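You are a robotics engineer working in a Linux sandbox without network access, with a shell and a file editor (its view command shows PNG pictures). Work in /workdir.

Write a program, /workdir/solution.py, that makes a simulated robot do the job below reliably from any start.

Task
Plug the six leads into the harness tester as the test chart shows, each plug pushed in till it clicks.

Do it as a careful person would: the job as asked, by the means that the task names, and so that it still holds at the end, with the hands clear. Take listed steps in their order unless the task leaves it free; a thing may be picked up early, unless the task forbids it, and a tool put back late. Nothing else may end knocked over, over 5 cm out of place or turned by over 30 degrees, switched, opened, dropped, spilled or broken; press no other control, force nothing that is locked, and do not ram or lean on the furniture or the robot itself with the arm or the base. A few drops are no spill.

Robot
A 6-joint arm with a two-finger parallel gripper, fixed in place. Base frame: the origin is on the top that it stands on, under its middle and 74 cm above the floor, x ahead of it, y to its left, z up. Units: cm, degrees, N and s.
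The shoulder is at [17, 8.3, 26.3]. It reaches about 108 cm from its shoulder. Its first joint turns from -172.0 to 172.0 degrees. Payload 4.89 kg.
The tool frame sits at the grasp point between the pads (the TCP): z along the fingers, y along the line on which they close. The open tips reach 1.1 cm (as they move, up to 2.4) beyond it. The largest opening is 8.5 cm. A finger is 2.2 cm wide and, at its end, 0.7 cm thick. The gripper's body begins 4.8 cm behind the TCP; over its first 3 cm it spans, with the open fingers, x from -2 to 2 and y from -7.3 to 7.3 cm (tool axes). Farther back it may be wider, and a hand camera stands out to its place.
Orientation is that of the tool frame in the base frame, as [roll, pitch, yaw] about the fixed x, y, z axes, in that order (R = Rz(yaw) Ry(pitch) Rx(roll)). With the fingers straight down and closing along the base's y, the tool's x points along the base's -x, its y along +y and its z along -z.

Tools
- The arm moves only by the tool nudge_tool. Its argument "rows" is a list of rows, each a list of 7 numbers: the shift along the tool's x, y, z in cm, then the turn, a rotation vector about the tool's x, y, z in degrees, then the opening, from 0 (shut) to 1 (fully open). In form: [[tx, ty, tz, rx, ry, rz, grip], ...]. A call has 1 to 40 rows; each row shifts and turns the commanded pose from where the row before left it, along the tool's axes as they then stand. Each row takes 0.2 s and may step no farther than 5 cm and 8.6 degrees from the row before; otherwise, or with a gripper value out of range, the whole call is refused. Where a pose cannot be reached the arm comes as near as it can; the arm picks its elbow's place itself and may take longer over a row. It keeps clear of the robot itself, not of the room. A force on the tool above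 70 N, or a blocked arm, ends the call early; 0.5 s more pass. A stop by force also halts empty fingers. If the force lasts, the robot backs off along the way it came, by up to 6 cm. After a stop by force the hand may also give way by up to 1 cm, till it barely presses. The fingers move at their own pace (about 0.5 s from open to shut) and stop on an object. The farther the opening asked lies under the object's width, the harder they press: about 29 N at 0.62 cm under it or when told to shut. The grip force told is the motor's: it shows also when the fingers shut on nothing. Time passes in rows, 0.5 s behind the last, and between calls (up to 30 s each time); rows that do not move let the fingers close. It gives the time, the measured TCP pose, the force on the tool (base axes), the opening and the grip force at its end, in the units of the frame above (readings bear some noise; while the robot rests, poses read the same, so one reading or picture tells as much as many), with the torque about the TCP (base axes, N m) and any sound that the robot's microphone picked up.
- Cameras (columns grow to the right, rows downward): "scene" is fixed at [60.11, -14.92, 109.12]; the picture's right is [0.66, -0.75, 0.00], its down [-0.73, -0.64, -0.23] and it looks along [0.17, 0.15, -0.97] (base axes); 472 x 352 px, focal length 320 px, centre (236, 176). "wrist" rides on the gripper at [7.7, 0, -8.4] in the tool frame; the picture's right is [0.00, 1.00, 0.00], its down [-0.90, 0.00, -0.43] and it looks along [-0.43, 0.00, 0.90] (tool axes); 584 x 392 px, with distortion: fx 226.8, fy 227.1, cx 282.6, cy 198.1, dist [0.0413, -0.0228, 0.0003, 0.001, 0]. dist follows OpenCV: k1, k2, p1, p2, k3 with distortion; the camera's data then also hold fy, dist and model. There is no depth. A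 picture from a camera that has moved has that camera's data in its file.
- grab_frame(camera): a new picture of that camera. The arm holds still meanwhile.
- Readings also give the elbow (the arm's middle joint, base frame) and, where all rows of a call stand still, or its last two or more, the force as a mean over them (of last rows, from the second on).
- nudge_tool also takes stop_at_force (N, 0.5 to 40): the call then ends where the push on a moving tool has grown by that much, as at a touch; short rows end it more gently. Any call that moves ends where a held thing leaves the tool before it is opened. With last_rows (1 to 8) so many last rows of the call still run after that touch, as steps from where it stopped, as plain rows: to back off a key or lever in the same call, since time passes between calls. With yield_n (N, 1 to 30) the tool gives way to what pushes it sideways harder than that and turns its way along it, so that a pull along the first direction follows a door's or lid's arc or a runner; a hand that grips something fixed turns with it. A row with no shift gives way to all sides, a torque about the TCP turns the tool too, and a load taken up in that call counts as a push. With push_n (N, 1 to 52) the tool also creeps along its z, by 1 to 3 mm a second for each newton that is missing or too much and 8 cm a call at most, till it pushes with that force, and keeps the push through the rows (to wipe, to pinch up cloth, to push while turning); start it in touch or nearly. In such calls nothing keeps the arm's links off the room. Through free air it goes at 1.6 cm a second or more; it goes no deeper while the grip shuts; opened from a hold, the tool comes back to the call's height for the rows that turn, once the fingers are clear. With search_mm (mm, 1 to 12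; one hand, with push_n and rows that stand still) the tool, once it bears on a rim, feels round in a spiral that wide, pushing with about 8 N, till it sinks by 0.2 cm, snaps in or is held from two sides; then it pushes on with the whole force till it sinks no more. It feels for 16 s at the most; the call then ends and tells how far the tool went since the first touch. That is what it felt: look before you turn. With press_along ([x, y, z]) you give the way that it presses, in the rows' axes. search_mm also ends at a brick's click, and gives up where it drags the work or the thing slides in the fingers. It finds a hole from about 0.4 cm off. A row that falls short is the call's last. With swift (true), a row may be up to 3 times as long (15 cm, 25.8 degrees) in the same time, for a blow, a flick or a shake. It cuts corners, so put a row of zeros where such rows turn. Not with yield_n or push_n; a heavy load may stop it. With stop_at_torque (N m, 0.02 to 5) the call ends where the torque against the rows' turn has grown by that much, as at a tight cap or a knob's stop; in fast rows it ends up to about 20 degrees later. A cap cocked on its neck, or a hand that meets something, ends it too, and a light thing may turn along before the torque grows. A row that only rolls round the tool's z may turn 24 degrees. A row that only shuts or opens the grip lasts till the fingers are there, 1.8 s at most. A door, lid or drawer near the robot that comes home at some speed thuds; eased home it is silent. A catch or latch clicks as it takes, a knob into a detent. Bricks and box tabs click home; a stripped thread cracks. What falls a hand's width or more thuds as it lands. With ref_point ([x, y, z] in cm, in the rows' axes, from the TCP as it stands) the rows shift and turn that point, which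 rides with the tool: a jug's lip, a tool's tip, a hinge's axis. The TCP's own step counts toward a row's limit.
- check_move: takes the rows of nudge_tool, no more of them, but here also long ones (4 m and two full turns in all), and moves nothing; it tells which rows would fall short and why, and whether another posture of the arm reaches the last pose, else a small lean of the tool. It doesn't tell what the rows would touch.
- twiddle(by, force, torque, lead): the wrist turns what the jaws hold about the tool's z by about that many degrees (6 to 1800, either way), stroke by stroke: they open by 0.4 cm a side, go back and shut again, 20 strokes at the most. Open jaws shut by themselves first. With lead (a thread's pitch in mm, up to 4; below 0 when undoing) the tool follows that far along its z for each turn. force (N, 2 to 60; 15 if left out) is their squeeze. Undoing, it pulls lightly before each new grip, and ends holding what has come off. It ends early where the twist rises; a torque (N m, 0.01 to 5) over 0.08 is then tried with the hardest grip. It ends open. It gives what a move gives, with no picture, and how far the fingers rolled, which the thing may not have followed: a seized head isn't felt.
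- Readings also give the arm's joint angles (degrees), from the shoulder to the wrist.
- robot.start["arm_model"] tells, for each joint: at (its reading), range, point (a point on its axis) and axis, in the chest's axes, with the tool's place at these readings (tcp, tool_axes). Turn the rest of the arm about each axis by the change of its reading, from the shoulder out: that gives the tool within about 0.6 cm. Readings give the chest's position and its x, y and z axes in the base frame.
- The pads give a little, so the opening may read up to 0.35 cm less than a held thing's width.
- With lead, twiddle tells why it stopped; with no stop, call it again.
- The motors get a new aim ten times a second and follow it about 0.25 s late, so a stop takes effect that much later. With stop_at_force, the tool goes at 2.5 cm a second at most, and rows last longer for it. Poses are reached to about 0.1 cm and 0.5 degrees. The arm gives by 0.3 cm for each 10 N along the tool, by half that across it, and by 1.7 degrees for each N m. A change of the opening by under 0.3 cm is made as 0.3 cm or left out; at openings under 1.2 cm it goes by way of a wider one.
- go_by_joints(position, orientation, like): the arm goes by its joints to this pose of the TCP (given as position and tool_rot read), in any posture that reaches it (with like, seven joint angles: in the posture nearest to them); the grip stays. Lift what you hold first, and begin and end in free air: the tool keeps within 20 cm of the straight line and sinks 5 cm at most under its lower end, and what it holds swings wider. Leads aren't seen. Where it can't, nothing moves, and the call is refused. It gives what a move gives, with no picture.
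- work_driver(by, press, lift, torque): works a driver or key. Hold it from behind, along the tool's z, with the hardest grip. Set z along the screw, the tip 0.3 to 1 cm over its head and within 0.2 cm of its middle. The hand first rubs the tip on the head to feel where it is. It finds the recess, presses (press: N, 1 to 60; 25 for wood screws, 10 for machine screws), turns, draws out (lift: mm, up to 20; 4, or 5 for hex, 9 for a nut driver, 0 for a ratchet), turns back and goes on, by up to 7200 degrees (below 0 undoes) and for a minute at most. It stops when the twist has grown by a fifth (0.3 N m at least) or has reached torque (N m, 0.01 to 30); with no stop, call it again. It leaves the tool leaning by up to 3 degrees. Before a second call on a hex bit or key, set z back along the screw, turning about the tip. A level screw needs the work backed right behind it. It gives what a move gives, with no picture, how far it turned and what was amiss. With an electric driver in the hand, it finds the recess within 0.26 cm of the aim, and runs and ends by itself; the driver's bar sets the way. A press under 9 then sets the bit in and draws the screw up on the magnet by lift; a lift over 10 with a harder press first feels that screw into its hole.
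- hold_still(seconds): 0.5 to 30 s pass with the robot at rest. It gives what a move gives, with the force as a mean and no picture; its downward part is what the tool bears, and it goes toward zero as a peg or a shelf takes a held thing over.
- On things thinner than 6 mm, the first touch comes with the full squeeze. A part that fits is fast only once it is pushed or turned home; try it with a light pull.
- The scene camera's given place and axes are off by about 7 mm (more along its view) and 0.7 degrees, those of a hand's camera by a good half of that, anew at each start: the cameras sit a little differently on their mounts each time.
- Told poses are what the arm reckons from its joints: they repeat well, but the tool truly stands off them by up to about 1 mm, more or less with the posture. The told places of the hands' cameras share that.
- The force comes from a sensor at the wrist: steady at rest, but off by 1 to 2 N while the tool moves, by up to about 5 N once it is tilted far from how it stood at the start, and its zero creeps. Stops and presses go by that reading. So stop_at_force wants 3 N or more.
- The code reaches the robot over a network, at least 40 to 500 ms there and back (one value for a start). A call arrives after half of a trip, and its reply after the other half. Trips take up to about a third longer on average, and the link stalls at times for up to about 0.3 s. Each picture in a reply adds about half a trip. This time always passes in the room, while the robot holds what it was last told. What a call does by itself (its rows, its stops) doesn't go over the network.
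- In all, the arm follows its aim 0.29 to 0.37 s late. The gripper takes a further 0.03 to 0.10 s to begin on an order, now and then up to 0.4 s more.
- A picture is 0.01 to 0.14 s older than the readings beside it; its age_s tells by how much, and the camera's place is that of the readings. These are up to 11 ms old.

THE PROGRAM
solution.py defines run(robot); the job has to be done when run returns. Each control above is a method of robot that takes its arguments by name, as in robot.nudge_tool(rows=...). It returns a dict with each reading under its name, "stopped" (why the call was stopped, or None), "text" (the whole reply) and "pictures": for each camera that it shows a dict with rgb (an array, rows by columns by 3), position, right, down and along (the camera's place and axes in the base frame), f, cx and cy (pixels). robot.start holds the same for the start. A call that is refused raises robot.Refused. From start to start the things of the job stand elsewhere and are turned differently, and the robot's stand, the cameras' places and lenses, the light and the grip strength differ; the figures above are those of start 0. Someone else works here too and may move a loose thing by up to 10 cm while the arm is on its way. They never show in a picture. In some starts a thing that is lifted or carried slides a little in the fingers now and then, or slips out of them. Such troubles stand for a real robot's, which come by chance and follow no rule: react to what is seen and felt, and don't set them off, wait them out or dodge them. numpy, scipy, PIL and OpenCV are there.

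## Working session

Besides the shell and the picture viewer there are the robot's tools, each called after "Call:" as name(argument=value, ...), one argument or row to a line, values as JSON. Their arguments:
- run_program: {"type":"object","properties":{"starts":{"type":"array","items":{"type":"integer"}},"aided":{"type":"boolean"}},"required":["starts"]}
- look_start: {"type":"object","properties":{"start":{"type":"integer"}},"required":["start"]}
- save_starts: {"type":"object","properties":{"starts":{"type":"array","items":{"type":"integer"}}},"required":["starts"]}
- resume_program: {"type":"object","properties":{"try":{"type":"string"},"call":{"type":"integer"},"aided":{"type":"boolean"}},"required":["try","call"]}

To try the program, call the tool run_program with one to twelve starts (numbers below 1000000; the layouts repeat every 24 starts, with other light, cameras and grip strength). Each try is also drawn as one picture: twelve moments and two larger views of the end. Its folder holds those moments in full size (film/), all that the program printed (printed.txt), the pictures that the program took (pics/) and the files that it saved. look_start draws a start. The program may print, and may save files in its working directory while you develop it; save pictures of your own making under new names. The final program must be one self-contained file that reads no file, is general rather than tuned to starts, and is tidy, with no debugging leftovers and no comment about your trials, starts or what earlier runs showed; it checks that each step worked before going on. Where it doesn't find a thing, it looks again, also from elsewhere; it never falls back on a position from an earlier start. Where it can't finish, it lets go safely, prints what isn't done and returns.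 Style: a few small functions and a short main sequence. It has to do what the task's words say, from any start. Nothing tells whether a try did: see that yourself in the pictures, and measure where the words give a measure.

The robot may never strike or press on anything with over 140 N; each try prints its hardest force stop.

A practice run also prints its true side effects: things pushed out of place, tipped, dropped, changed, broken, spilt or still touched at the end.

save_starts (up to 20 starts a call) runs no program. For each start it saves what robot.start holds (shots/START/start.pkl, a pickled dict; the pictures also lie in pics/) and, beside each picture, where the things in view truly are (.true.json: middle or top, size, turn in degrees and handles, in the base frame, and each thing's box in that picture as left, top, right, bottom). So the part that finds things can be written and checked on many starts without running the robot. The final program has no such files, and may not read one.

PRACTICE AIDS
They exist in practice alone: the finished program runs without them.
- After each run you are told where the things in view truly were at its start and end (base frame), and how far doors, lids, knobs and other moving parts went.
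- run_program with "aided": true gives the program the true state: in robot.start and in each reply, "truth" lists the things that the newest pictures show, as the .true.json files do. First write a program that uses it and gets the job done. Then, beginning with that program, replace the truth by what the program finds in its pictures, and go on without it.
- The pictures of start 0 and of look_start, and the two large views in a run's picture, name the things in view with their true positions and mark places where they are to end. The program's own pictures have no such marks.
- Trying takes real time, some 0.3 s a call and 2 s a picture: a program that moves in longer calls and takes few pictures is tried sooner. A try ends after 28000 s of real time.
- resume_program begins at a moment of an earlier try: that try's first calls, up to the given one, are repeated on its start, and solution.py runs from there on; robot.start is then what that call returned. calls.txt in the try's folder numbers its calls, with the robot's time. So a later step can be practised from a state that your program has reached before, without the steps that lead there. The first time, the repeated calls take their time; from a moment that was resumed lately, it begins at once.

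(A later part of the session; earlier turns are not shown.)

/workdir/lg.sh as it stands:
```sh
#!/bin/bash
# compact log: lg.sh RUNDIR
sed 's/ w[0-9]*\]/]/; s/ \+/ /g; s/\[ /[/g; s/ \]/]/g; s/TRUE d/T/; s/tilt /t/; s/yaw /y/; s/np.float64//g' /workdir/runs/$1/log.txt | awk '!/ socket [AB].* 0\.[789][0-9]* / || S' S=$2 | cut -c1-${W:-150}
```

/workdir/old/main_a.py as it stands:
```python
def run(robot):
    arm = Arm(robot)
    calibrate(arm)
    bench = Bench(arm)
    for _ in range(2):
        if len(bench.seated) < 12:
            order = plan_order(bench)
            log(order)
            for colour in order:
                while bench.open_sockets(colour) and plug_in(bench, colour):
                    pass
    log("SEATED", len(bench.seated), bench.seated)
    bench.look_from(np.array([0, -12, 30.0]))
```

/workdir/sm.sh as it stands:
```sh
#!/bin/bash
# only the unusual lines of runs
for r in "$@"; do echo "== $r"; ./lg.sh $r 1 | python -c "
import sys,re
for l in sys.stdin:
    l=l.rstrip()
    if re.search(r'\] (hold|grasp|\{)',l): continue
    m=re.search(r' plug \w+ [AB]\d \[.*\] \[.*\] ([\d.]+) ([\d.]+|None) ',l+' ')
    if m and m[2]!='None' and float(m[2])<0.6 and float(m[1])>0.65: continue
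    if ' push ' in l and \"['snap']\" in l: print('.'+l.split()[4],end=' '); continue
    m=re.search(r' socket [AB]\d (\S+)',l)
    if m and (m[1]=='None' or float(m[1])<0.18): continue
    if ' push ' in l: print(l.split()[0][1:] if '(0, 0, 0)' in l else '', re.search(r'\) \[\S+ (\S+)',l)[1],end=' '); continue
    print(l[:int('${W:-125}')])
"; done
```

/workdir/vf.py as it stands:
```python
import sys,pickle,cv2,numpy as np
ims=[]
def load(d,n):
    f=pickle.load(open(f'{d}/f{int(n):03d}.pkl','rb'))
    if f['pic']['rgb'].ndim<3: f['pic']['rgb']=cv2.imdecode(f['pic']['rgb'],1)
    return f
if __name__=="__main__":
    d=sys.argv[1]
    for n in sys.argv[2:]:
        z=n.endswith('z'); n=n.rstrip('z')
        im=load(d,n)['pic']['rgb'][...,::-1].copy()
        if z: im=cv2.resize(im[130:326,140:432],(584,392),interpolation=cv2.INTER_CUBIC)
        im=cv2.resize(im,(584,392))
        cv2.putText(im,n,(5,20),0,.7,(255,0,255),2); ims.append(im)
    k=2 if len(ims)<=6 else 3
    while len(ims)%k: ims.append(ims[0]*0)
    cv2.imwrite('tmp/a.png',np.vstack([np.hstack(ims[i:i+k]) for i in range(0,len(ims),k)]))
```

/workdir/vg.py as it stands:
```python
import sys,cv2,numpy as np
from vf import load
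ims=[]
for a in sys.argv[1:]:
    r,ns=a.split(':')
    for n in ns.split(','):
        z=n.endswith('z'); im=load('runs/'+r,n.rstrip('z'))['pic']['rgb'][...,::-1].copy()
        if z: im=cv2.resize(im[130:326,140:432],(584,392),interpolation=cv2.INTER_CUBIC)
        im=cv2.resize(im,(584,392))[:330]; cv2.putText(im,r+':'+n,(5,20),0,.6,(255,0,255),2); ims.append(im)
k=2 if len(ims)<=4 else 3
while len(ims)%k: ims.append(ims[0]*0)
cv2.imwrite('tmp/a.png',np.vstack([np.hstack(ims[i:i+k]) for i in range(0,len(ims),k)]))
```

Call:
run_program(
  starts=[0,1,2,3,4,5,6,7,8,9,10,11],
  aided=true,
)

```text
start 0: the program ran to its end; ended at 903 s after 340 calls; force stops 0; side effects: none; picture: runs/030_start0/film.png
truly, at the start (base frame, cm): red lead middle [87.7, 4.2, 0.3]; red plug middle [79.6, 13.5, 0.8], turned 27.0 degrees; red plug middle [84.5, 16.2, 0.8], turned 28.0 degrees; blue lead middle [45.6, -8.7, 0.3]; blue plug middle [44.7, 3.7, 0.8], turned -9.0 degrees; blue plug middle [50.3, 2.8, 0.8], turned -9.0 degrees; yellow lead middle [100.0, -0.8, 0.3]; yellow plug middle [102.4, 11.4, 0.8], turned -24.0 degrees; yellow plug middle [107.5, 9.1, 0.8], turned -24.0 degrees; white lead middle [62.9, -6.7, 0.3]; white plug middle [57.2, 4.3, 0.8], turned 14.0 degrees; white plug middle [62.7, 5.7, 0.8], turned 14.0 degrees; orange lead middle [68.0, 1.7, 0.3]; orange plug middle [67.0, 14.6, 0.8], turned -28.0 degrees; orange plug middle [72.0, 11.9, 0.8], turned -28.0 degrees; black lead middle [90.7, -3.2, 0.4]
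truly, at the end (base frame, cm): red lead middle [67.9, 10.1, 2.3]; red plug middle [51.5, 18.1, 4.6], turned 0.0 degrees; red plug middle [83.7, 18.1, 4.6], turned 0.0 degrees; blue lead middle [67.7, 7.7, 2.5]; blue plug middle [55.7, 18.1, 4.6], turned 0.0 degrees; blue plug middle [79.5, 18.1, 4.6], turned 0.0 degrees; yellow lead middle [76.0, 9.7, 3.1]; yellow plug middle [59.9, 18.1, 4.6], turned 0.0 degrees; yellow plug middle [92.1, 18.1, 4.6], turned 0.0 degrees; white lead middle [80.2, 9.8, 3.2]; white plug middle [64.1, 18.1, 4.6], turned 0.0 degrees; white plug middle [96.3, 18.1, 4.6], turned 0.0 degrees; orange lead middle [84.1, 10.3, 2.5]; orange plug middle [68.3, 18.1, 4.6], turned 0.0 degrees; orange plug middle [100.4, 18.0, 4.6], turned -4.0 degrees; black lead middle [80.3, 6.8, 2.1]
All twelve plugs have clicked in and sit as the chart shows.

start 1: the program ran to its end; ended at 1660 s after 943 calls; force stops 0; side effects: none; picture: runs/030_start1/film.png
truly, at the start (base frame, cm): red lead middle [82.9, -1.9, 0.3]; red plug middle [78.8, 9.8, 0.8], turned 6.0 degrees; red plug middle [84.4, 10.4, 0.8], turned 6.0 degrees; blue lead middle [47.2, 5.0, 0.3]; blue plug middle [39.4, 14.5, 0.8], turned 26.0 degrees; blue plug middle [44.4, 17.0, 0.8], turned 26.0 degrees; yellow lead middle [96.7, -7.7, 0.3]; yellow plug middle [94.4, 4.5, 0.8], turned -3.0 degrees; yellow plug middle [100.0, 4.2, 0.8], turned -3.0 degrees; white lead middle [60.1, -5.9, 0.3]; white plug middle [57.5, 6.2, 0.8], turned -1.0 degrees; white plug middle [63.1, 6.1, 0.8], turned -1.0 degrees; orange lead middle [75.4, 5.0, 0.3]; orange plug middle [73.3, 15.5, 0.8], turned 18.0 degrees; orange plug middle [78.6, 17.1, 0.8], turned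 18.0 degrees; black lead middle [87.1, -9.2, 0.4]
truly, at the end (base frame, cm): red lead middle [68.6, 10.6, 2.2]; red plug middle [51.5, 18.1, 4.6], turned 1.0 degrees; red plug middle [83.7, 18.1, 4.6], turned 0.0 degrees; blue lead middle [67.6, 7.8, 2.3]; blue plug middle [55.7, 18.1, 4.6], turned 0.0 degrees; blue plug middle [79.5, 18.1, 4.6], turned 0.0 degrees; yellow lead middle [76.0, 9.7, 3.1]; yellow plug middle [59.9, 18.1, 4.6], turned 0.0 degrees; yellow plug middle [92.1, 18.1, 4.6], turned 0.0 degrees; white lead middle [80.1, 9.9, 2.8]; white plug middle [64.1, 18.1, 4.6], turned 0.0 degrees; white plug middle [96.3, 18.1, 4.6], turned 0.0 degrees; orange lead middle [82.6, 12.7, 2.9]; orange plug middle [68.3, 18.1, 4.5], turned 0.0 degrees; orange plug middle [100.3, 17.9, 4.6], turned -6.0 degrees; black lead middle [78.1, 7.4, 2.3]
All twelve plugs have clicked in and sit as the chart shows.

start 2: the program ran to its end; ended at 1000 s after 411 calls; force stops 0; side effects: none; picture: runs/030_start2/film.png
truly, at the start (base frame, cm): red lead middle [83.2, 3.5, 0.3]; red plug middle [80.1, 15.5, 0.8], turned 1.0 degrees; red plug middle [85.7, 15.7, 0.8], turned 1.0 degrees; blue lead middle [35.6, 2.6, 0.3]; blue plug middle [39.5, 14.4, 0.8], turned -31.0 degrees; blue plug middle [44.3, 11.5, 0.8], turned -31.0 degrees; yellow lead middle [97.0, -11.2, 0.3]; yellow plug middle [94.9, 1.0, 0.8], turned -3.0 degrees; yellow plug middle [100.5, 0.7, 0.8], turned -3.0 degrees; white lead middle [65.4, -7.1, 0.5]; white plug middle [57.6, 2.6, 0.8], turned 27.0 degrees; white plug middle [62.8, 5.1, 0.8], turned 25.0 degrees; orange lead middle [65.2, -3.7, 0.4]; orange plug middle [70.4, 7.5, 0.8], turned -37.0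 degrees; orange plug middle [74.9, 4.1, 0.8], turned -37.0 degrees; black lead middle [97.7, 2.7, 0.4]
truly, at the end (base frame, cm): red lead middle [67.6, 10.0, 2.4]; red plug middle [51.5, 18.1, 4.6], turned 0.0 degrees; red plug middle [83.7, 18.1, 4.6], turned -1.0 degrees; blue lead middle [67.7, 7.7, 2.4]; blue plug middle [55.7, 18.1, 4.6], turned 0.0 degrees; blue plug middle [79.5, 18.1, 4.5], turned 0.0 degrees; yellow lead middle [76.0, 9.6, 3.3]; yellow plug middle [59.9, 18.1, 4.6], turned 0.0 degrees; yellow plug middle [92.1, 18.1, 4.6], turned 0.0 degrees; white lead middle [80.4, 10.9, 2.7]; white plug middle [64.1, 18.1, 4.6], turned 0.0 degrees; white plug middle [96.3, 18.1, 4.6], turned 0.0 degrees; orange lead middle [83.7, 10.8, 2.3]; orange plug middle [68.3, 18.1, 4.6], turned 0.0 degrees; orange plug middle [100.4, 18.0, 4.6], turned -3.0 degrees; black lead middle [82.0, 10.8, 2.7]
All twelve plugs have clicked in and sit as the chart shows.

start 3: the program ran to its end; ended at 947 s after 410 calls; force stops 0; side effects: none; picture: runs/030_start3/film.png
truly, at the start (base frame, cm): red lead middle [78.2, -2.7, 0.3]; red plug middle [76.8, 9.6, 0.8], turned -6.0 degrees; red plug middle [82.4, 8.9, 0.8], turned -6.0 degrees; blue lead middle [37.7, 8.5, 0.3]; blue plug middle [36.4, 20.8, 0.8], turned -7.0 degrees; blue plug middle [41.9, 20.2, 0.8], turned -7.0 degrees; yellow lead middle [102.8, -7.0, 0.3]; yellow plug middle [102.0, 5.4, 0.8], turned -9.0 degrees; yellow plug middle [107.5, 4.5, 0.8], turned -9.0 degrees; white lead middle [54.6, -6.7, 0.3]; white plug middle [55.4, 5.7, 0.8], turned -17.0 degrees; white plug middle [60.7, 4.1, 0.8], turned -17.0 degrees; orange lead middle [71.8, 4.3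, 0.3]; orange plug middle [70.7, 16.7, 0.8], turned -8.0 degrees; orange plug middle [76.2, 15.9, 0.8], turned -8.0 degrees; black lead middle [96.5, 0.3, 0.3]
truly, at the end (base frame, cm): red lead middle [68.2, 10.2, 2.3]; red plug middle [51.6, 18.0, 4.6], turned 2.0 degrees; red plug middle [83.7, 18.1, 4.6], turned 0.0 degrees; blue lead middle [67.8, 7.7, 2.7]; blue plug middle [55.7, 18.1, 4.6], turned 0.0 degrees; blue plug middle [79.5, 18.1, 4.6], turned 0.0 degrees; yellow lead middle [76.0, 9.7, 3.3]; yellow plug middle [59.9, 18.1, 4.6], turned 0.0 degrees; yellow plug middle [92.1, 18.1, 4.6], turned 0.0 degrees; white lead middle [80.2, 9.7, 3.3]; white plug middle [64.1, 18.1, 4.6], turned 0.0 degrees; white plug middle [96.3, 18.1, 4.6], turned 0.0 degrees; orange lead middle [83.9, 10.7, 2.4]; orange plug middle [68.3, 18.1, 4.6], turned 0.0 degrees; orange plug middle [100.5, 18.1, 4.6], turned 0.0 degrees; black lead middle [80.2, 6.7, 2.2]
All twelve plugs have clicked in and sit as the chart shows.

start 4: the program ran to its end; ended at 1014 s after 429 calls; force stops 0; side effects: none; picture: runs/030_start4/film.png
truly, at the start (base frame, cm): red lead middle [87.5, -4.0, 0.3]; red plug middle [78.3, 4.4, 0.8], turned 35.0 degrees; red plug middle [82.9, 7.5, 0.8], turned 35.0 degrees; blue lead middle [38.5, 4.5, 0.3]; blue plug middle [42.3, 16.3, 0.8], turned -31.0 degrees; blue plug middle [47.1, 13.4, 0.8], turned -31.0 degrees; yellow lead middle [103.6, 5.0, 0.3]; white lead middle [52.9, -7.2, 0.3]; white plug middle [56.6, 4.6, 0.8], turned -30.0 degrees; white plug middle [61.4, 1.8, 0.8], turned -30.0 degrees; orange lead middle [64.5, 0.9, 0.3]; orange plug middle [59.7, 12.4, 0.8], turned -28.0 degrees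; orange plug middle [64.7, 9.8, 0.8], turned -28.0 degrees; black lead middle [85.0, 3.7, 0.9]
truly, at the end (base frame, cm): red lead middle [67.8, 9.9, 2.4]; red plug middle [51.6, 18.1, 4.6], turned 2.0 degrees; red plug middle [83.7, 18.1, 4.6], turned 0.0 degrees; blue lead middle [67.8, 8.6, 3.9]; blue plug middle [79.5, 18.1, 4.6], turned 0.0 degrees; blue plug middle [55.7, 18.1, 4.6], turned 0.0 degrees; yellow lead middle [76.0, 9.7, 3.2]; yellow plug middle [59.9, 18.1, 4.6], turned 0.0 degrees; yellow plug middle [92.1, 18.1, 4.7], turned 0.0 degrees; white lead middle [80.2, 9.7, 3.3]; white plug middle [64.1, 18.1, 4.6], turned 0.0 degrees; white plug middle [96.3, 18.0, 4.5], turned 0.0 degrees; orange lead middle [84.8, 10.5, 3.1]; orange plug middle [68.3, 18.1, 4.6], turned 0.0 degrees; orange plug middle [100.4, 18.0, 4.6], turned -3.0 degrees; black lead middle [80.3, 6.8, 2.0]
All twelve plugs have clicked in and sit as the chart shows.

start 5: the program ran to its end; ended at 866 s after 373 calls; force stops 0; side effects: none; picture: runs/030_start5/film.png
truly, at the start (base frame, cm): red lead middle [83.0, -5.3, 0.3]; red plug middle [76.6, 5.3, 0.8], turned 18.0 degrees; red plug middle [81.9, 7.1, 0.8], turned 18.0 degrees; blue lead middle [39.1, -0.1, 0.3]; blue plug middle [43.7, 11.4, 0.8], turned -35.0 degrees; blue plug middle [48.3, 8.2, 0.8], turned -35.0 degrees; yellow lead middle [103.8, -6.2, 0.3]; yellow plug middle [102.4, 6.1, 0.8], turned -6.0 degrees; yellow plug middle [107.9, 5.5, 0.8], turned -6.0 degrees; white lead middle [62.2, -2.7, 0.3]; white plug middle [56.5, 8.3, 0.8], turned 14.0 degrees; white plug middle [61.9, 9.7, 0.8], turned 14.0 degrees; orange lead middle [72.8, 3.8, 0.3]; orange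 plug middle [69.2, 15.2, 0.8], turned 12.0 degrees; orange plug middle [74.7, 16.4, 0.8], turned 12.0 degrees; black lead middle [99.3, 2.7, 0.3]
truly, at the end (base frame, cm): red lead middle [68.0, 10.2, 2.3]; red plug middle [51.5, 18.1, 4.6], turned 1.0 degrees; red plug middle [83.7, 18.1, 4.6], turned 0.0 degrees; blue lead middle [67.7, 7.7, 2.6]; blue plug middle [55.7, 18.1, 4.6], turned 0.0 degrees; blue plug middle [79.5, 18.1, 4.7], turned 0.0 degrees; yellow lead middle [75.9, 9.6, 3.5]; yellow plug middle [59.9, 18.1, 4.6], turned 0.0 degrees; yellow plug middle [92.1, 18.1, 4.6], turned 0.0 degrees; white lead middle [80.1, 10.0, 3.1]; white plug middle [64.1, 18.1, 4.7], turned 0.0 degrees; white plug middle [96.3, 18.1, 4.6], turned 0.0 degrees; orange lead middle [83.8, 10.7, 2.4]; orange plug middle [68.3, 18.1, 4.6], turned 0.0 degrees; orange plug middle [100.4, 18.0, 4.6], turned -3.0 degrees; black lead middle [77.4, 7.9, 2.3]
All twelve plugs have clicked in and sit as the chart shows.

start 6: the program ran to its end; ended at 1462 s after 830 calls; force stops 0; side effects: none; picture: runs/030_start6/film.png
truly, at the start (base frame, cm): red lead middle [74.9, -2.1, 0.3]; red plug middle [77.4, 10.1, 0.8], turned -25.0 degrees; blue lead middle [45.9, -4.6, 0.3]; blue plug middle [39.5, 6.0, 0.8], turned 18.0 degrees; blue plug middle [44.8, 7.7, 0.8], turned 18.0 degrees; yellow lead middle [101.6, -2.7, 0.3]; yellow plug middle [103.2, 9.6, 0.8], turned -20.0 degrees; yellow plug middle [108.4, 7.6, 0.8], turned -20.0 degrees; white lead middle [52.3, 4.7, 0.3]; white plug middle [48.5, 16.5, 0.8], turned 5.0 degrees; white plug middle [54.1, 17.0, 0.8], turned 5.0 degrees; orange lead middle [66.0, 1.8, 0.3]; orange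 plug middle [63.5, 14.0, 0.8], turned -2.0 degrees; orange plug middle [69.1, 13.8, 0.8], turned -1.0 degrees; black lead middle [88.4, 4.1, 0.3]; black plug middle [89.5, 16.5, 0.8], turned -18.0 degrees
truly, at the end (base frame, cm): red lead middle [67.7, 10.0, 2.3]; red plug middle [51.5, 18.1, 4.6], turned 1.0 degrees; red plug middle [83.7, 18.1, 4.6], turned 0.0 degrees; blue lead middle [67.6, 7.8, 2.5]; blue plug middle [55.7, 18.1, 4.6], turned 0.0 degrees; blue plug middle [79.5, 18.0, 4.7], turned 0.0 degrees; yellow lead middle [76.2, 10.4, 2.5]; yellow plug middle [59.9, 18.1, 4.6], turned 0.0 degrees; yellow plug middle [92.1, 18.1, 4.6], turned 0.0 degrees; white lead middle [80.1, 10.5, 2.4]; white plug middle [64.1, 18.1, 4.6], turned 0.0 degrees; white plug middle [96.3, 18.0, 4.4], turned -1.0 degrees; orange lead middle [83.6, 10.6, 2.3]; orange plug middle [68.3, 18.1, 4.6], turned 0.0 degrees; orange plug middle [100.4, 18.0, 4.6], turned -4.0 degrees; black lead middle [80.6, 9.1, 2.5]
All twelve plugs have clicked in and sit as the chart shows.

start 7: the program ran to its end; ended at 823 s after 320 calls; force stops 0; side effects: none; picture: runs/030_start7/film.png
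truly, at the start (base frame, cm): red lead middle [82.0, 0.5, 0.3]; red plug middle [82.6, 12.6, 0.8], turned -15.0 degrees; red plug middle [88.0, 11.7, 0.8], turned -17.0 degrees; blue lead middle [40.7, 0.7, 0.3]; blue plug middle [38.1, 12.8, 0.8], turned -1.0 degrees; blue plug middle [43.7, 12.7, 0.8], turned -1.0 degrees; yellow lead middle [99.2, -3.8, 0.5]; yellow plug middle [104.4, 7.4, 0.8], turned -38.0 degrees; yellow plug middle [108.8, 4.2, 0.8], turned -40.0 degrees; white lead middle [60.7, -7.1, 0.3]; white plug middle [57.9, 4.9, 0.8], turned 0.0 degrees; white plug middle [63.5, 4.9, 0.8], turned 0.0 degrees; orange lead middle [71.4, -5.4, 0.3]; orange plug middle [68.9, 6.8, 0.8], turned 2.0 degrees; orange plug middle [72.8, 6.5, 0.8], turned 7.0 degrees; black lead middle [103.5, -2.5, 0.4]
truly, at the end (base frame, cm): red lead middle [68.1, 10.2, 2.2]; red plug middle [51.5, 18.1, 4.6], turned 0.0 degrees; red plug middle [83.7, 18.1, 4.7], turned 0.0 degrees; blue lead middle [67.6, 7.8, 2.3]; blue plug middle [55.7, 18.1, 4.6], turned 0.0 degrees; blue plug middle [79.5, 18.1, 4.6], turned 0.0 degrees; yellow lead middle [76.1, 9.7, 3.1]; yellow plug middle [59.9, 18.1, 4.6], turned 1.0 degrees; yellow plug middle [92.1, 18.1, 4.6], turned 0.0 degrees; white lead middle [80.2, 10.0, 2.6]; white plug middle [64.1, 18.1, 4.6], turned 0.0 degrees; white plug middle [96.3, 18.1, 4.6], turned 0.0 degrees; orange lead middle [83.1, 9.9, 2.3]; orange plug middle [68.3, 18.1, 4.6], turned 0.0 degrees; orange plug middle [100.3, 18.0, 4.6], turned -7.0 degrees; black lead middle [80.6, 7.3, 2.6]
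All twelve plugs have clicked in and sit as the chart shows.

start 8: the program crashed; ended at 1701 s after 1019 calls; force stops 0; side effects: none; picture: runs/030_start8/film.png
truly, at the start (base frame, cm): red lead middle [51.8, -3.5, 0.4]; red plug middle [46.1, -14.5, 0.8], turned 139.0 degrees; red plug middle [41.9, -10.9, 0.8], turned 139.0 degrees; blue lead middle [73.7, -41.4, 0.3]; blue plug middle [70.6, -53.4, 0.8], turned 152.0 degrees; blue plug middle [65.6, -50.8, 0.8], turned 152.0 degrees; yellow lead middle [41.2, 20.7, 0.3]; yellow plug middle [36.9, 9.1, 0.8], turned 146.0 degrees; yellow plug middle [32.2, 12.2, 0.8], turned 146.0 degrees; white lead middle [74.4, -12.7, 0.4]; white plug middle [71.9, -24.8, 0.8], turned 155.0 degrees; white plug middle [66.8, -22.5, 0.9], turned 157.0 degrees; orange lead middle [62.7, -18.9, 0.3]; orange plug middle [52.6, -26.2, 0.8], turned 113.0 degrees; orange plug middle [50.4, -21.1, 0.8], turned 113.0 degrees; black lead middle [51.4, 1.1, 0.4]
truly, at the end (base frame, cm): red lead middle [59.0, -24.7, 3.0]; red plug middle [63.9, -40.0, 4.6], turned 135.0 degrees; red plug middle [46.7, -23.6, 2.4], turned 135.0 degrees; blue lead middle [60.2, -22.3, 3.2]; blue plug middle [61.0, -37.1, 4.6], turned 135.0 degrees; blue plug middle [44.1, -20.3, 4.6], turned 135.0 degrees; yellow lead middle [52.5, -16.8, 3.1]; yellow plug middle [58.0, -34.1, 4.6], turned 135.0 degrees; white lead middle [49.7, -14.0, 3.3]; white plug middle [55.0, -31.1, 4.6], turned 136.0 degrees; orange lead middle [46.8, -11.3, 2.9]; orange plug middle [52.0, -28.1, 4.6], turned 136.0 degrees; orange plug middle [29.3, -5.5, 4.6], turned 134.0 degrees; black lead middle [52.2, -12.6, 2.1]; black plug middle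 [49.1, -25.2, 4.6], turned 135.0 degrees; test chart middle [30.4, -41.7, 18.5], turned 134.0 degrees
Traceback (most recent call last):
  File "solution.py", line 1346, in run
    if check_sockets(bench, COLOUR_OF):
       ~~~~~~~~~~~~~^^^^^^^^^^^^^^^^^^
  File "solution.py", line 1195, in check_sockets
    gaps = bench.look_at_sockets(names)
  File "solution.py", line 753, in look_at_sockets
    sights[x] = sights.get(x) or self.look_from(np.array([x, -2.5, 19.0]), at_sockets=True)
                                 ~~~~~~~~~~~~~~^^^^^^^^^^^^^^^^^^^^^^^^^^^^^^^^^^^^^^^^^^^^
  File "solution.py", line 695, in look_from
    self.travel(pose, FULL_OPEN)
    ~~~~~~~~~~~^^^^^^^^^^^^^^^^^
  File "solution.py", line 677, in travel
    return arm.move(*between, goal)
           ~~~~~~~~^^^^^^^^^^^^^^^^
  File "solution.py", line 197, in move
    self.reply = self.call("nudge_tool", rows=rows[first:first + 40], **limit)
                 ~~~~~~~~~^^^^^^^^^^^^^^^^^^^^^^^^^^^^^^^^^^^^^^^^^^^^^^^^^^^^
  File "solution.py", line 183, in call
    reply = getattr(self.robot, control)(**arguments)
  File "solution.py", line 1268, in call
    if r.get('clock', 0) > CAP: log('CAPPED', sorted(set(COLOUR_OF) - s.bench.seated)); raise RuntimeError('cap')
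                                                                                        ^^^^^^^^^^^^^^^^^^^^^^^^^
RuntimeError: cap

start 9: the program ran to its end; ended at 920 s after 409 calls; force stops 0; side effects: none; picture: runs/030_start9/film.png
truly, at the start (base frame, cm): red lead middle [83.5, -6.0, 0.4]; red plug middle [77.9, 5.2, 0.8], turned 15.0 degrees; red plug middle [83.3, 6.4, 0.8], turned 14.0 degrees; blue lead middle [45.7, -3.6, 0.3]; blue plug middle [41.2, 8.0, 0.8], turned 8.0 degrees; blue plug middle [46.7, 8.8, 0.8], turned 8.0 degrees; yellow lead middle [106.1, -3.9, 0.3]; yellow plug middle [105.3, 8.5, 0.8], turned -9.0 degrees; yellow plug middle [110.9, 7.6, 0.8], turned -9.0 degrees; white lead middle [63.4, -5.8, 0.3]; white plug middle [55.6, 3.8, 0.8], turned 26.0 degrees; white plug middle [60.6, 6.3, 0.8], turned 26.0 degrees; orange lead middle [75.4, 4.3, 0.5]; orange plug middle [72.3, 16.3, 0.8], turned -1.0 degrees; orange plug middle [77.9, 16.2, 0.8], turned -1.0 degrees; black lead middle [89.7, -3.9, 0.4]
truly, at the end (base frame, cm): red lead middle [67.7, 9.8, 2.8]; red plug middle [51.5, 18.1, 4.6], turned 1.0 degrees; red plug middle [83.7, 18.1, 4.6], turned 0.0 degrees; blue lead middle [67.8, 7.7, 2.6]; blue plug middle [55.7, 18.1, 4.6], turned 0.0 degrees; blue plug middle [79.5, 18.1, 4.6], turned 0.0 degrees; yellow lead middle [76.0, 9.7, 3.1]; yellow plug middle [59.9, 18.1, 4.6], turned 0.0 degrees; yellow plug middle [92.1, 18.1, 4.6], turned 0.0 degrees; white lead middle [80.2, 9.7, 3.2]; white plug middle [64.1, 18.1, 4.6], turned 0.0 degrees; white plug middle [96.3, 18.1, 4.6], turned 0.0 degrees; orange lead middle [84.0, 10.0, 2.3]; orange plug middle [68.3, 18.1, 4.6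], turned 1.0 degrees; orange plug middle [100.4, 18.0, 4.6], turned -3.0 degrees; black lead middle [80.0, 6.8, 2.0]
All twelve plugs have clicked in and sit as the chart shows.

start 10: the program ran to its end; ended at 1556 s after 862 calls; force stops 0; side effects: none; picture: runs/030_start10/film.png
truly, at the start (base frame, cm): red lead middle [74.7, 4.6, 0.4]; red plug middle [77.8, 16.6, 0.8], turned -26.0 degrees; red plug middle [82.7, 14.1, 0.8], turned -28.0 degrees; blue lead middle [44.6, 2.7, 0.3]; blue plug middle [42.6, 15.0, 0.8], turned -4.0 degrees; blue plug middle [48.2, 14.6, 0.8], turned -4.0 degrees; yellow lead middle [102.3, -2.5, 0.3]; yellow plug middle [104.0, 9.8, 0.8], turned -21.0 degrees; yellow plug middle [109.2, 7.8, 0.8], turned -21.0 degrees; white lead middle [58.7, -4.3, 0.3]; white plug middle [53.3, 6.8, 0.8], turned 13.0 degrees; white plug middle [58.7, 8.1, 0.8], turned 13.0 degrees; orange lead middle [76.6, -4.4, 0.4]; orange plug middle [70.1, 6.5, 0.8], turned 21.0 degrees; orange plug middle [72.8, 6.5, 1.2], turned 36.0 degrees; black lead middle [92.1, -2.8, 0.3]
truly, at the end (base frame, cm): red lead middle [68.8, 10.5, 2.7]; red plug middle [51.5, 18.1, 4.6], turned 0.0 degrees; red plug middle [83.7, 18.1, 4.6], turned 0.0 degrees; blue lead middle [67.6, 7.7, 2.3]; blue plug middle [55.7, 18.1, 4.6], turned 0.0 degrees; blue plug middle [79.5, 18.1, 4.6], turned 0.0 degrees; yellow lead middle [76.2, 9.6, 3.1]; yellow plug middle [60.0, 18.0, 4.6], turned 3.0 degrees; yellow plug middle [92.1, 18.1, 4.6], turned 0.0 degrees; white lead middle [80.2, 9.8, 3.0]; white plug middle [64.1, 18.1, 4.6], turned 0.0 degrees; white plug middle [96.3, 18.1, 4.6], turned 0.0 degrees; orange lead middle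 [83.0, 11.1, 3.3]; orange plug middle [100.4, 18.0, 4.6], turned -4.0 degrees; orange plug middle [68.3, 18.1, 4.6], turned 0.0 degrees; black lead middle [81.9, 7.7, 2.2]
All twelve plugs have clicked in and sit as the chart shows.

start 11: the program ran to its end; ended at 949 s after 436 calls; force stops 0; side effects: none; picture: runs/030_start11/film.png
truly, at the start (base frame, cm): red lead middle [82.1, 2.3, 0.3]; red plug middle [81.0, 14.6, 0.8], turned -8.0 degrees; red plug middle [86.5, 13.9, 0.8], turned -8.0 degrees; blue lead middle [40.4, 0.8, 0.3]; blue plug middle [39.3, 13.2, 0.8], turned -8.0 degrees; blue plug middle [44.8, 12.4, 0.8], turned -8.0 degrees; yellow lead middle [99.4, -7.0, 0.5]; yellow plug middle [103.2, 4.4, 0.8], turned -38.0 degrees; yellow plug middle [109.0, 1.6, 0.8], turned -33.0 degrees; white lead middle [56.0, -1.6, 0.3]; white plug middle [52.6, 10.3, 0.8], turned 3.0 degrees; white plug middle [58.2, 10.6, 0.8], turned 3.0 degrees; orange lead middle [69.2, 0.4, 0.3]; orange plug middle [65.6, 12.3, 0.8], turned 4.0 degrees; orange plug middle [71.2, 12.6, 0.8], turned 4.0 degrees; black lead middle [98.4, -7.6, 0.5]
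truly, at the end (base frame, cm): red lead middle [68.0, 11.0, 2.1]; red plug middle [51.5, 18.1, 4.6], turned 0.0 degrees; red plug middle [83.7, 18.1, 4.7], turned 0.0 degrees; blue lead middle [67.6, 7.8, 2.3]; blue plug middle [55.7, 18.1, 4.6], turned 0.0 degrees; blue plug middle [79.5, 18.1, 4.6], turned 0.0 degrees; yellow lead middle [77.2, 11.6, 3.4]; yellow plug middle [59.9, 18.1, 4.6], turned 0.0 degrees; yellow plug middle [92.1, 18.1, 4.6], turned -1.0 degrees; white lead middle [80.2, 10.1, 2.4]; white plug middle [64.1, 18.1, 4.6], turned 0.0 degrees; white plug middle [96.3, 18.1, 4.6], turned 0.0 degrees; orange lead middle [83.7, 10.0, 2.2]; orange plug middle [68.3, 18.1, 4.6], turned 0.0 degrees; orange plug middle [100.4, 18.0, 4.6], turned -4.0 degrees; black lead middle [84.0, 12.1, 3.6]
All twelve plugs have clicked in and sit as the chart shows.
```

```bash
cd /workdir && mkdir -p old/v6a && cp p*.py main_a.py old/v6a/; sed -i "s/(hold|grasp|\\\\{)/(hold|grasp|out|LEAD|\\\\{)/" sm.sh; W=118 ./sm.sh 030_start0 030_start2 030_start3 030_start4 030_start5 030_start7 030_start9 030_start11 | sed 's/ T\[.*//'
```

```text
== 030_start0
c45 -0.01 .A1 .B2 .B6 .A5 .A6 [c155 f44 t395] TROUBLE the black plug is not between the fingers
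.B3 .A3 .B4 .B5 .A4 .B1 .A2 [c340 f97 t902] SEATED 12 []
== 030_start2
.A1 .B2 .A6 .B3 [c140 f48 t292] plug orange B6 [-2.48 -14.35 0.8] [-29.6 0. 0.] 0.86 0.73
c154 0.05 c156 0.15 c158 0.16 c160 0.27  0.45 [c161 f50 t378] failed the plug gave way in the fingers at B6
[c164 f50 t384] TROUBLE the plug gave way in the fingers at B6
.B6 [c208 f67 t471] plug orange A5 [-11.73 -10.3 0.8] [61.9 0. 0.] 0.86 0.89
.A5 c250 -0.09 c252 -0.15 c254 0.61 .B5 c273 0.43 .A4 [c292 f88 t711] TROUBLE the blue plug is not between the fingers
c321 -0.18 .B1 .A2 .A3 .B4 [c411 f123 t1000] SEATED 12 []
== 030_start3
c45 0.02 c47 -0.07 c49 0.47 .A1 .B2 c96 0.65 [c105 f28 t223] tamp B6 ['snap'] p[24.31 -4.78 6.13] a
[c118 f33 t238] plug orange A5 [-11.48 -2.32 0.8] [70.1 0. 0.] 0.76 None
[c122 f35 t243] pull orange 1.78 0.41 [-5. -5.5 2.5] [37. 0. 45.] lift 0.7 to [-8.5 -8.7 0.8] [90. 0. 0.]
[c126 f35 t252] pinch 0.26
.A5 [c178 f55 t344] plug black A6 [18.57 -6.95 0.8] [-4. 0. 0.] 0.58 0.55
.A6 c213 -0. c215 -0.03 c217 0.16 c219 0.07 c221 0.16 c223 1.17  1.33 [c224 f62 t489] failed the plug gave way in the fingers at B3
[c225 f62 t492] lay down [15. -10.3 0.8] [-45. 0. 0.] 0
[c229 f62 t504] TROUBLE the plug gave way in the fingers at B3
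.B3 .A3 .B4 .B5 .A4 .B1 .A2 [c410 f115 t947] SEATED 12 []
== 030_start4
c45 0.02 c47 0.03 c49 0. c51 0.05 c53 0.07 c55 0.07 .A1 .B2 .B3 .A6 .B6 .A5 [c182 f52 t409] plug yellow A3 [28.98 -2.13 0.8] [-19.2 0. 0.] 0.91 None
[c186 f54 t414] pull yellow 0.68 0.33 [25. -12.2 2.7] [-23. 0. 25.] lift 0.7 to [25.7 -11.6 0.8] [-19. 0. 0.]
[c190 f54 t423] pinch 0.32
.A3 c232 0.02 c234 -0.02 .B4 [c250 f70 t571] plug white B5 [-17.02 -16.05 0.8] [-19.4 0. 0.] 0.74 0.83
[c256 f71 t584] TROUBLE the white plug is not in its place between the fingers
[c273 f78 t608] plug white B5 [-17.47 -17.09 0.8] [-21.3 0. 0.] 0.87 0.62
c286 -0.09 .B5 .A4 c334 -0.06 c336 0.06 c338 0.12 c340 0.18 c342 0.31  0.29  0.5 c348 0.45  0.4  0.69 c354 0.79  1.  1.66 [c356 f93 t841] failed the plug gave way in the fingers at B1
[c357 f93 t843] lay down [-30.4 -10.9 0.8] [-17. 0. 0.] 0
[c361 f93 t868] TROUBLE the plug gave way in the fingers at B1
[c376 f100 t887] plug blue B1 [-27.05 -11.85 0.8] [-53.6 0. 0.] 0.85 0.62
.B1 .A2 [c429 f114 t1014] SEATED 12 []
== 030_start5
[c39 f14 t59] TROUBLE the red plug is not in its place between the fingers
.A1 .B2 [c101 f34 t177] plug orange B6 [-4.05 -4.68 0.8] [16.7 0. 0.] 0.76 0.8
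.B6 .A5 [c154 f50 t315] plug black A6 [21.49 -7.01 0.8] [26.1 0. 0.] 0.59 None
[c158 f52 t320] pull black 1.79 0.24 [21.2 -17.3 2.5] [-38. 0. 5.] lift 0.7 to [8. -13.6 0.8] [73. 0. 0.]
[c162 f52 t331] pinch 0.37
[c179 f59 t358] plug black A6 [13.14 -9.38 0.8] [54.9 0. 0.] 0.56 0.43
.A6 .B3 .B5 .A4 .B1 .A2 .A3 .B4 [c373 f112 t866] SEATED 12 []
== 030_start7
.B6 .A5 .A1 .B2 .B5 c159 -0.02 c161 0.3  0.25 .A4 .B1 .A2 .A3 .B4 .A6 .B3 [c320 f93 t823] SEATED 12 []
== 030_start9
.B6 .A5 [c95 f35 t164] plug red B2 [7.3 -13.08 0.8] [14.4 0. 0.] 0.6 0.93
[c99 f37 t170] pull red 0.86 0.39 [8.4 -17.3 2.5] [14. 0. 5.] lift 0.7 to [14. -19.1 0.8] [-5. 0. 0.]
[c103 f37 t178] pinch 0.32
.A1 .B2 .A6 .B3 [c228 f75 t475] plug yellow A3 [29.38 -10.98 0.8] [-10. 0. 0.] 0.91 None
[c238 f80 t488] plug yellow A3 [29.35 -10.98 0.8] [-10. 0. 0.] 0.9 None
[c242 f82 t493] pull yellow 1.06 0.6 [27.9 -17.6 2.7] [-39. 0. 25.] lift 0.7 to [12.8 -18.2 0.8] [37. 0. 0.]
[c246 f82 t502] pinch 0.35
.A3 .B4 .B5 .A4 c368 -0.03 c370 -0.04 .B1 .A2 [c409 f125 t920] SEATED 12 []
== 030_start11
.B6 .A5 .B5 .A4 [c129 f40 t267] caught p[4.03 -3.77 5.28] a[-14.1 -0.1 31.6] F[0.2 -1.9 2.5]
[c129 f40 t267] failed the red lead was caught on the way
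[c130 f40 t269] lay down [5.6 -7.8 0.8] [-24. 0. 0.] 0
[c134 f40 t281] TROUBLE the red lead was caught on the way
c163 0.7 .A1 .B2 .B1 .A2 .A3 .B4 [c313 f99 t681] plug black B3 [1.1 -13.26 0.8] [-62.7 -30.2 -10.9] 0.5 None
[c341 f113 t730] plug black B3 [1.16 -14.3 2.96] [-83.1 30.3 -22.7] 0.47 0.48
[c346 f113 t746] TROUBLE the black plug is not between the fingers
[c381 f129 t804] plug black A6 [5.51 -15.29 1.07] [138.5 0. -16.9] 0.7 1.03
c395 0.68 .A6 c416 0.31 .B3 [c436 f143 t949] SEATED 12 []
```

```bash
cd /workdir && W=118 ./sm.sh 030_start1 030_start8 | sed 's/ T\[.*//; s/ t[0-9]*\]/]/' | grep -v 'pinch\|lay down\| failed '
```

```text
== 030_start1
.A1 [c60 f19] stopped: stopped in row 6: the held thing left the tool; the commanded pose is now the measured one
[c60 f19] caught p[4.68 -14.02 5.6] a[-62.1 -0.3 22.3] F[0.8 0.1 0.1]
[c62 f19] TROUBLE the red plug slipped from the fingers
.B2 [c97 f32] plug orange B6 [2.35 -2.69 0.8] [-0.5 0. 0.] 0.84 1.13
[c104 f34] TROUBLE the fingers came down on something
[c120 f41] plug orange B6 [2.33 -2.69 0.8] [-0.7 0. 0.] 0.83 1.2
[c123 f41] TROUBLE the fingers came down on something
[c139 f48] plug orange B6 [2.34 -2.66 0.8] [-0.9 0. 0.] 0.85 1.22
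[c142 f48] TROUBLE the fingers came down on something
[c158 f55] plug orange B6 [2.36 -2.67 0.8] [-1. 0. 0.] 0.84 1.28
[c161 f55] TROUBLE the fingers came down on something
.A5 [c201 f69] plug orange B6 [1.13 -4.06 0.8] [-8.3 0. 0.] 0.83 1.05
[c208 f71] TROUBLE the fingers came down on something
[c220 f76] plug orange B6 [1.32 -3.85 0.8] [-8.7 0. 0.] 0.83 0.79
c234 0.48 [c243 f78] tamp B6 [] p[24.35 -3.32 6.05] a
[c256 f83] plug orange B6 [20.7 -4.02 0.92] [-70.8 16.7 -3.] 0.89 0.93
[c266 f84] TROUBLE the orange plug lies on its side or edge
c288 -0.03 .B6 [c322 f106] plug black A6 [11.19 -7.07 1.21] [-62.3 0. -13.7] 0.64 None
[c326 f108] pull black 4.04 2.74 [-0.6 -11.6 2.5] [57. 0. 5.] lift 0.7 to [13.5 -11.5 0.8] [-82. 0. 0.]
[c332 f108] pull stopped p[0.83 -11.81 2.97] a[37.2 0.2 5.1] F[-1.3 -0.2 1.3]
[c344 f112] plug black A6 [9.6 -6.09 1.16] [-50.7 0. -16.] 0.68 None
[c356 f118] plug black A6 [9.61 -6.08 1.14] [-51.3 0. -15.] 0.69 None
[c368 f124] plug black A6 [9.6 -6.07 1.11] [-51.9 0. -13.8] 0.68 None
.B3 [c410 f140] plug black A6 [7.27 -3.97 0.8] [-5.3 0. 0.] 0.56 0.77
[c415 f140] TROUBLE the black plug is not between the fingers
[c434 f148] plug black A6 [5.98 -3.3 0.98] [6.8 -0. -10.5] 0.57 None
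[c462 f162] plug black A6 [5.99 -3.31 0.96] [7.3 -0. -9.7] 0.59 None
[c490 f176] plug black A6 [5.99 -3.27 1.01] [7.4 -0. -10.2] 0.56 None
[c518 f190] plug black A6 [5.98 -3.3 0.95] [7.1 -0. -10.2] 0.6 None
[c546 f204] plug black A6 [6. -3.32 1.] [7.2 -0. -9.6] 0.58 None
[c574 f218] plug black A6 [6. -3.26 0.96] [7.1 -0. -11.3] 0.55 None
[c602 f232] plug black A6 [5.99 -3.3 0.98] [7.1 -0. -9.7] 0.58 None
c633 0.36  0.31 .B5 .A4 .B1 .A2 .A3 .B4 [c792 f296] plug black A6 [5.28 -3.36 0.87] [15.8 -0. -11.4] 0.61 None
[c820 f310] plug black A6 [5.28 -3.31 0.8] [16.4 -0. -12.2] 0.61 None
[c848 f324] plug black A6 [5.3 -3.35 0.82] [16.3 -0. -11.1] 0.62 None
[c852 f326] pull black 0.88 0.35 [8.1 -17.9 2.5] [4. 0. 5.] lift 0.7 to [15. -18.7 0.8] [-3. 0. 0.]
[c857 f326] pull stopped p[9.77 -23.36 3.19] a[-2.9 -0.1 5.4] F[0.1 1. -0.7]
[c885 f338] plug black A6 [5.36 -6.29 1.16] [29.4 -0. -18.2] 0.76 2.37
[c889 f340] pull black 0.72 0.25 [9.8 -16.9 2.5] [-11. 0. 5.] lift 0.7 to [19.3 -15.7 0.8] [1. 0. 0.]
c915 0.06 c917 -0.05 c919 -0.04 c921 -0.04 c923 0.11 .A6 [c941 f352] socket B6 0.2
[c943 f352] SEATED 12 []
== 030_start8
.B6 .A5 c93 -0.1 c95 -0.09 c97 -0.03 c99 -0.07 c101 0.08 .A1 c122 -0. c124 -0.03 c126 -0.04 c128 0.11 c130 -0.01 .B2 [c146 f39] plug black A6 [9.17 -5.14 5.36] [-50.8 0. 18.1] 0.69 None
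[c156 f44] plug black A6 [9.12 -5.12 5.44] [-50.4 0. 19.6] 0.69 None
[c166 f49] plug black A6 [9.11 -5.11 5.4] [-50.1 0. 19.5] 0.69 None
[c176 f54] plug black A6 [9.13 -5.11 5.39] [-50.7 0. 19.6] 0.69 None
.B3 [c207 f64] plug black A6 [9.52 -4.97 4.33] [-50.5 21.3 2.3] 0.67 None
[c223 f72] TROUBLE the black plug is no longer there
[c234 f77] plug black A6 [9.51 -4.96 4.36] [-50.5 17.9 2.3] 0.66 None
[c248 f84] plug black A6 [9.52 -4.97 4.32] [-50.9 20.6 1.3] 0.66 None
[c262 f91] plug black A6 [9.55 -4.97 4.33] [-50.6 20.5 1.8] 0.68 None
[c276 f98] plug black A6 [9.55 -4.94 4.31] [-50.5 19.4 1.6] 0.7 None
[c286 f103] plug black A6 [9.52 -4.97 4.39] [-50.8 0. 2.4] 0.64 None
[c300 f110] plug black A6 [9.53 -4.97 4.35] [-50.5 21.3 1.2] 0.69 None
.A3 .B4 .B5 .A4 [c408 f144] plug blue B1 [-33.3 5.06 0.8] [17. 0. 0.] 0.89 None
[c412 f146] pull blue 0.7 0.3 [-29.5 -7.2 2.7] [13. 0. 25.] lift 0.7 to [-25.8 -10.9 0.8] [7. 0. 0.]
.B1 .A2 [c496 f175] TROUBLE the black plug is no longer there
[c507 f180] plug black A6 [9.52 -4.96 4.29] [-50.6 21.1 1.7] 0.68 None
[c525 f189] plug black A6 [9.53 -4.95 4.22] [-51.2 18.9 1.5] 0.71 None
[c529 f191] pull black 0.9 0.37 [2.3 -18.4 2.7] [13. 0. 25.] lift 0.7 to [15. -19.8 0.8] [-98. 0. 0.]
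[c534 f191] pull stopped p[0.33 -23.55 3.36] a[-33.3 -0.1 25.4] F[3. 1.4 -1.4]
[c562 f203] plug black A6 [6.13 -4.44 0.8] [-2. 0. 0.] 0.57 0.24
[c569 f204] ['heard: pop']
.A6 [c616 f225] TROUBLE no loose red plug was found
[c641 f237] TROUBLE no loose red plug was found
[c666 f249] TROUBLE no loose red plug was found
[c691 f261] TROUBLE no loose red plug was found
[c716 f273] TROUBLE no loose red plug was found
[c741 f285] TROUBLE no loose red plug was found
[c766 f297] TROUBLE no loose red plug was found
[c791 f309] TROUBLE no loose red plug was found
[c836 f331] TROUBLE no loose red plug was found
[c861 f343] TROUBLE no loose red plug was found
[c886 f355] TROUBLE no loose red plug was found
[c911 f367] TROUBLE no loose red plug was found
[c936 f379] TROUBLE no loose red plug was found
[c961 f391] TROUBLE no loose red plug was found
[c986 f403] TROUBLE no loose red plug was found
[c1011 f415] TROUBLE no loose red plug was found
[c1019 f418] CAPPED ['B2']
```

```bash
cd /workdir && python vg.py 030_start1:32,105,148,340 030_start8:38,202,204,416,207 | tail -1
```

```text
(no output)
```

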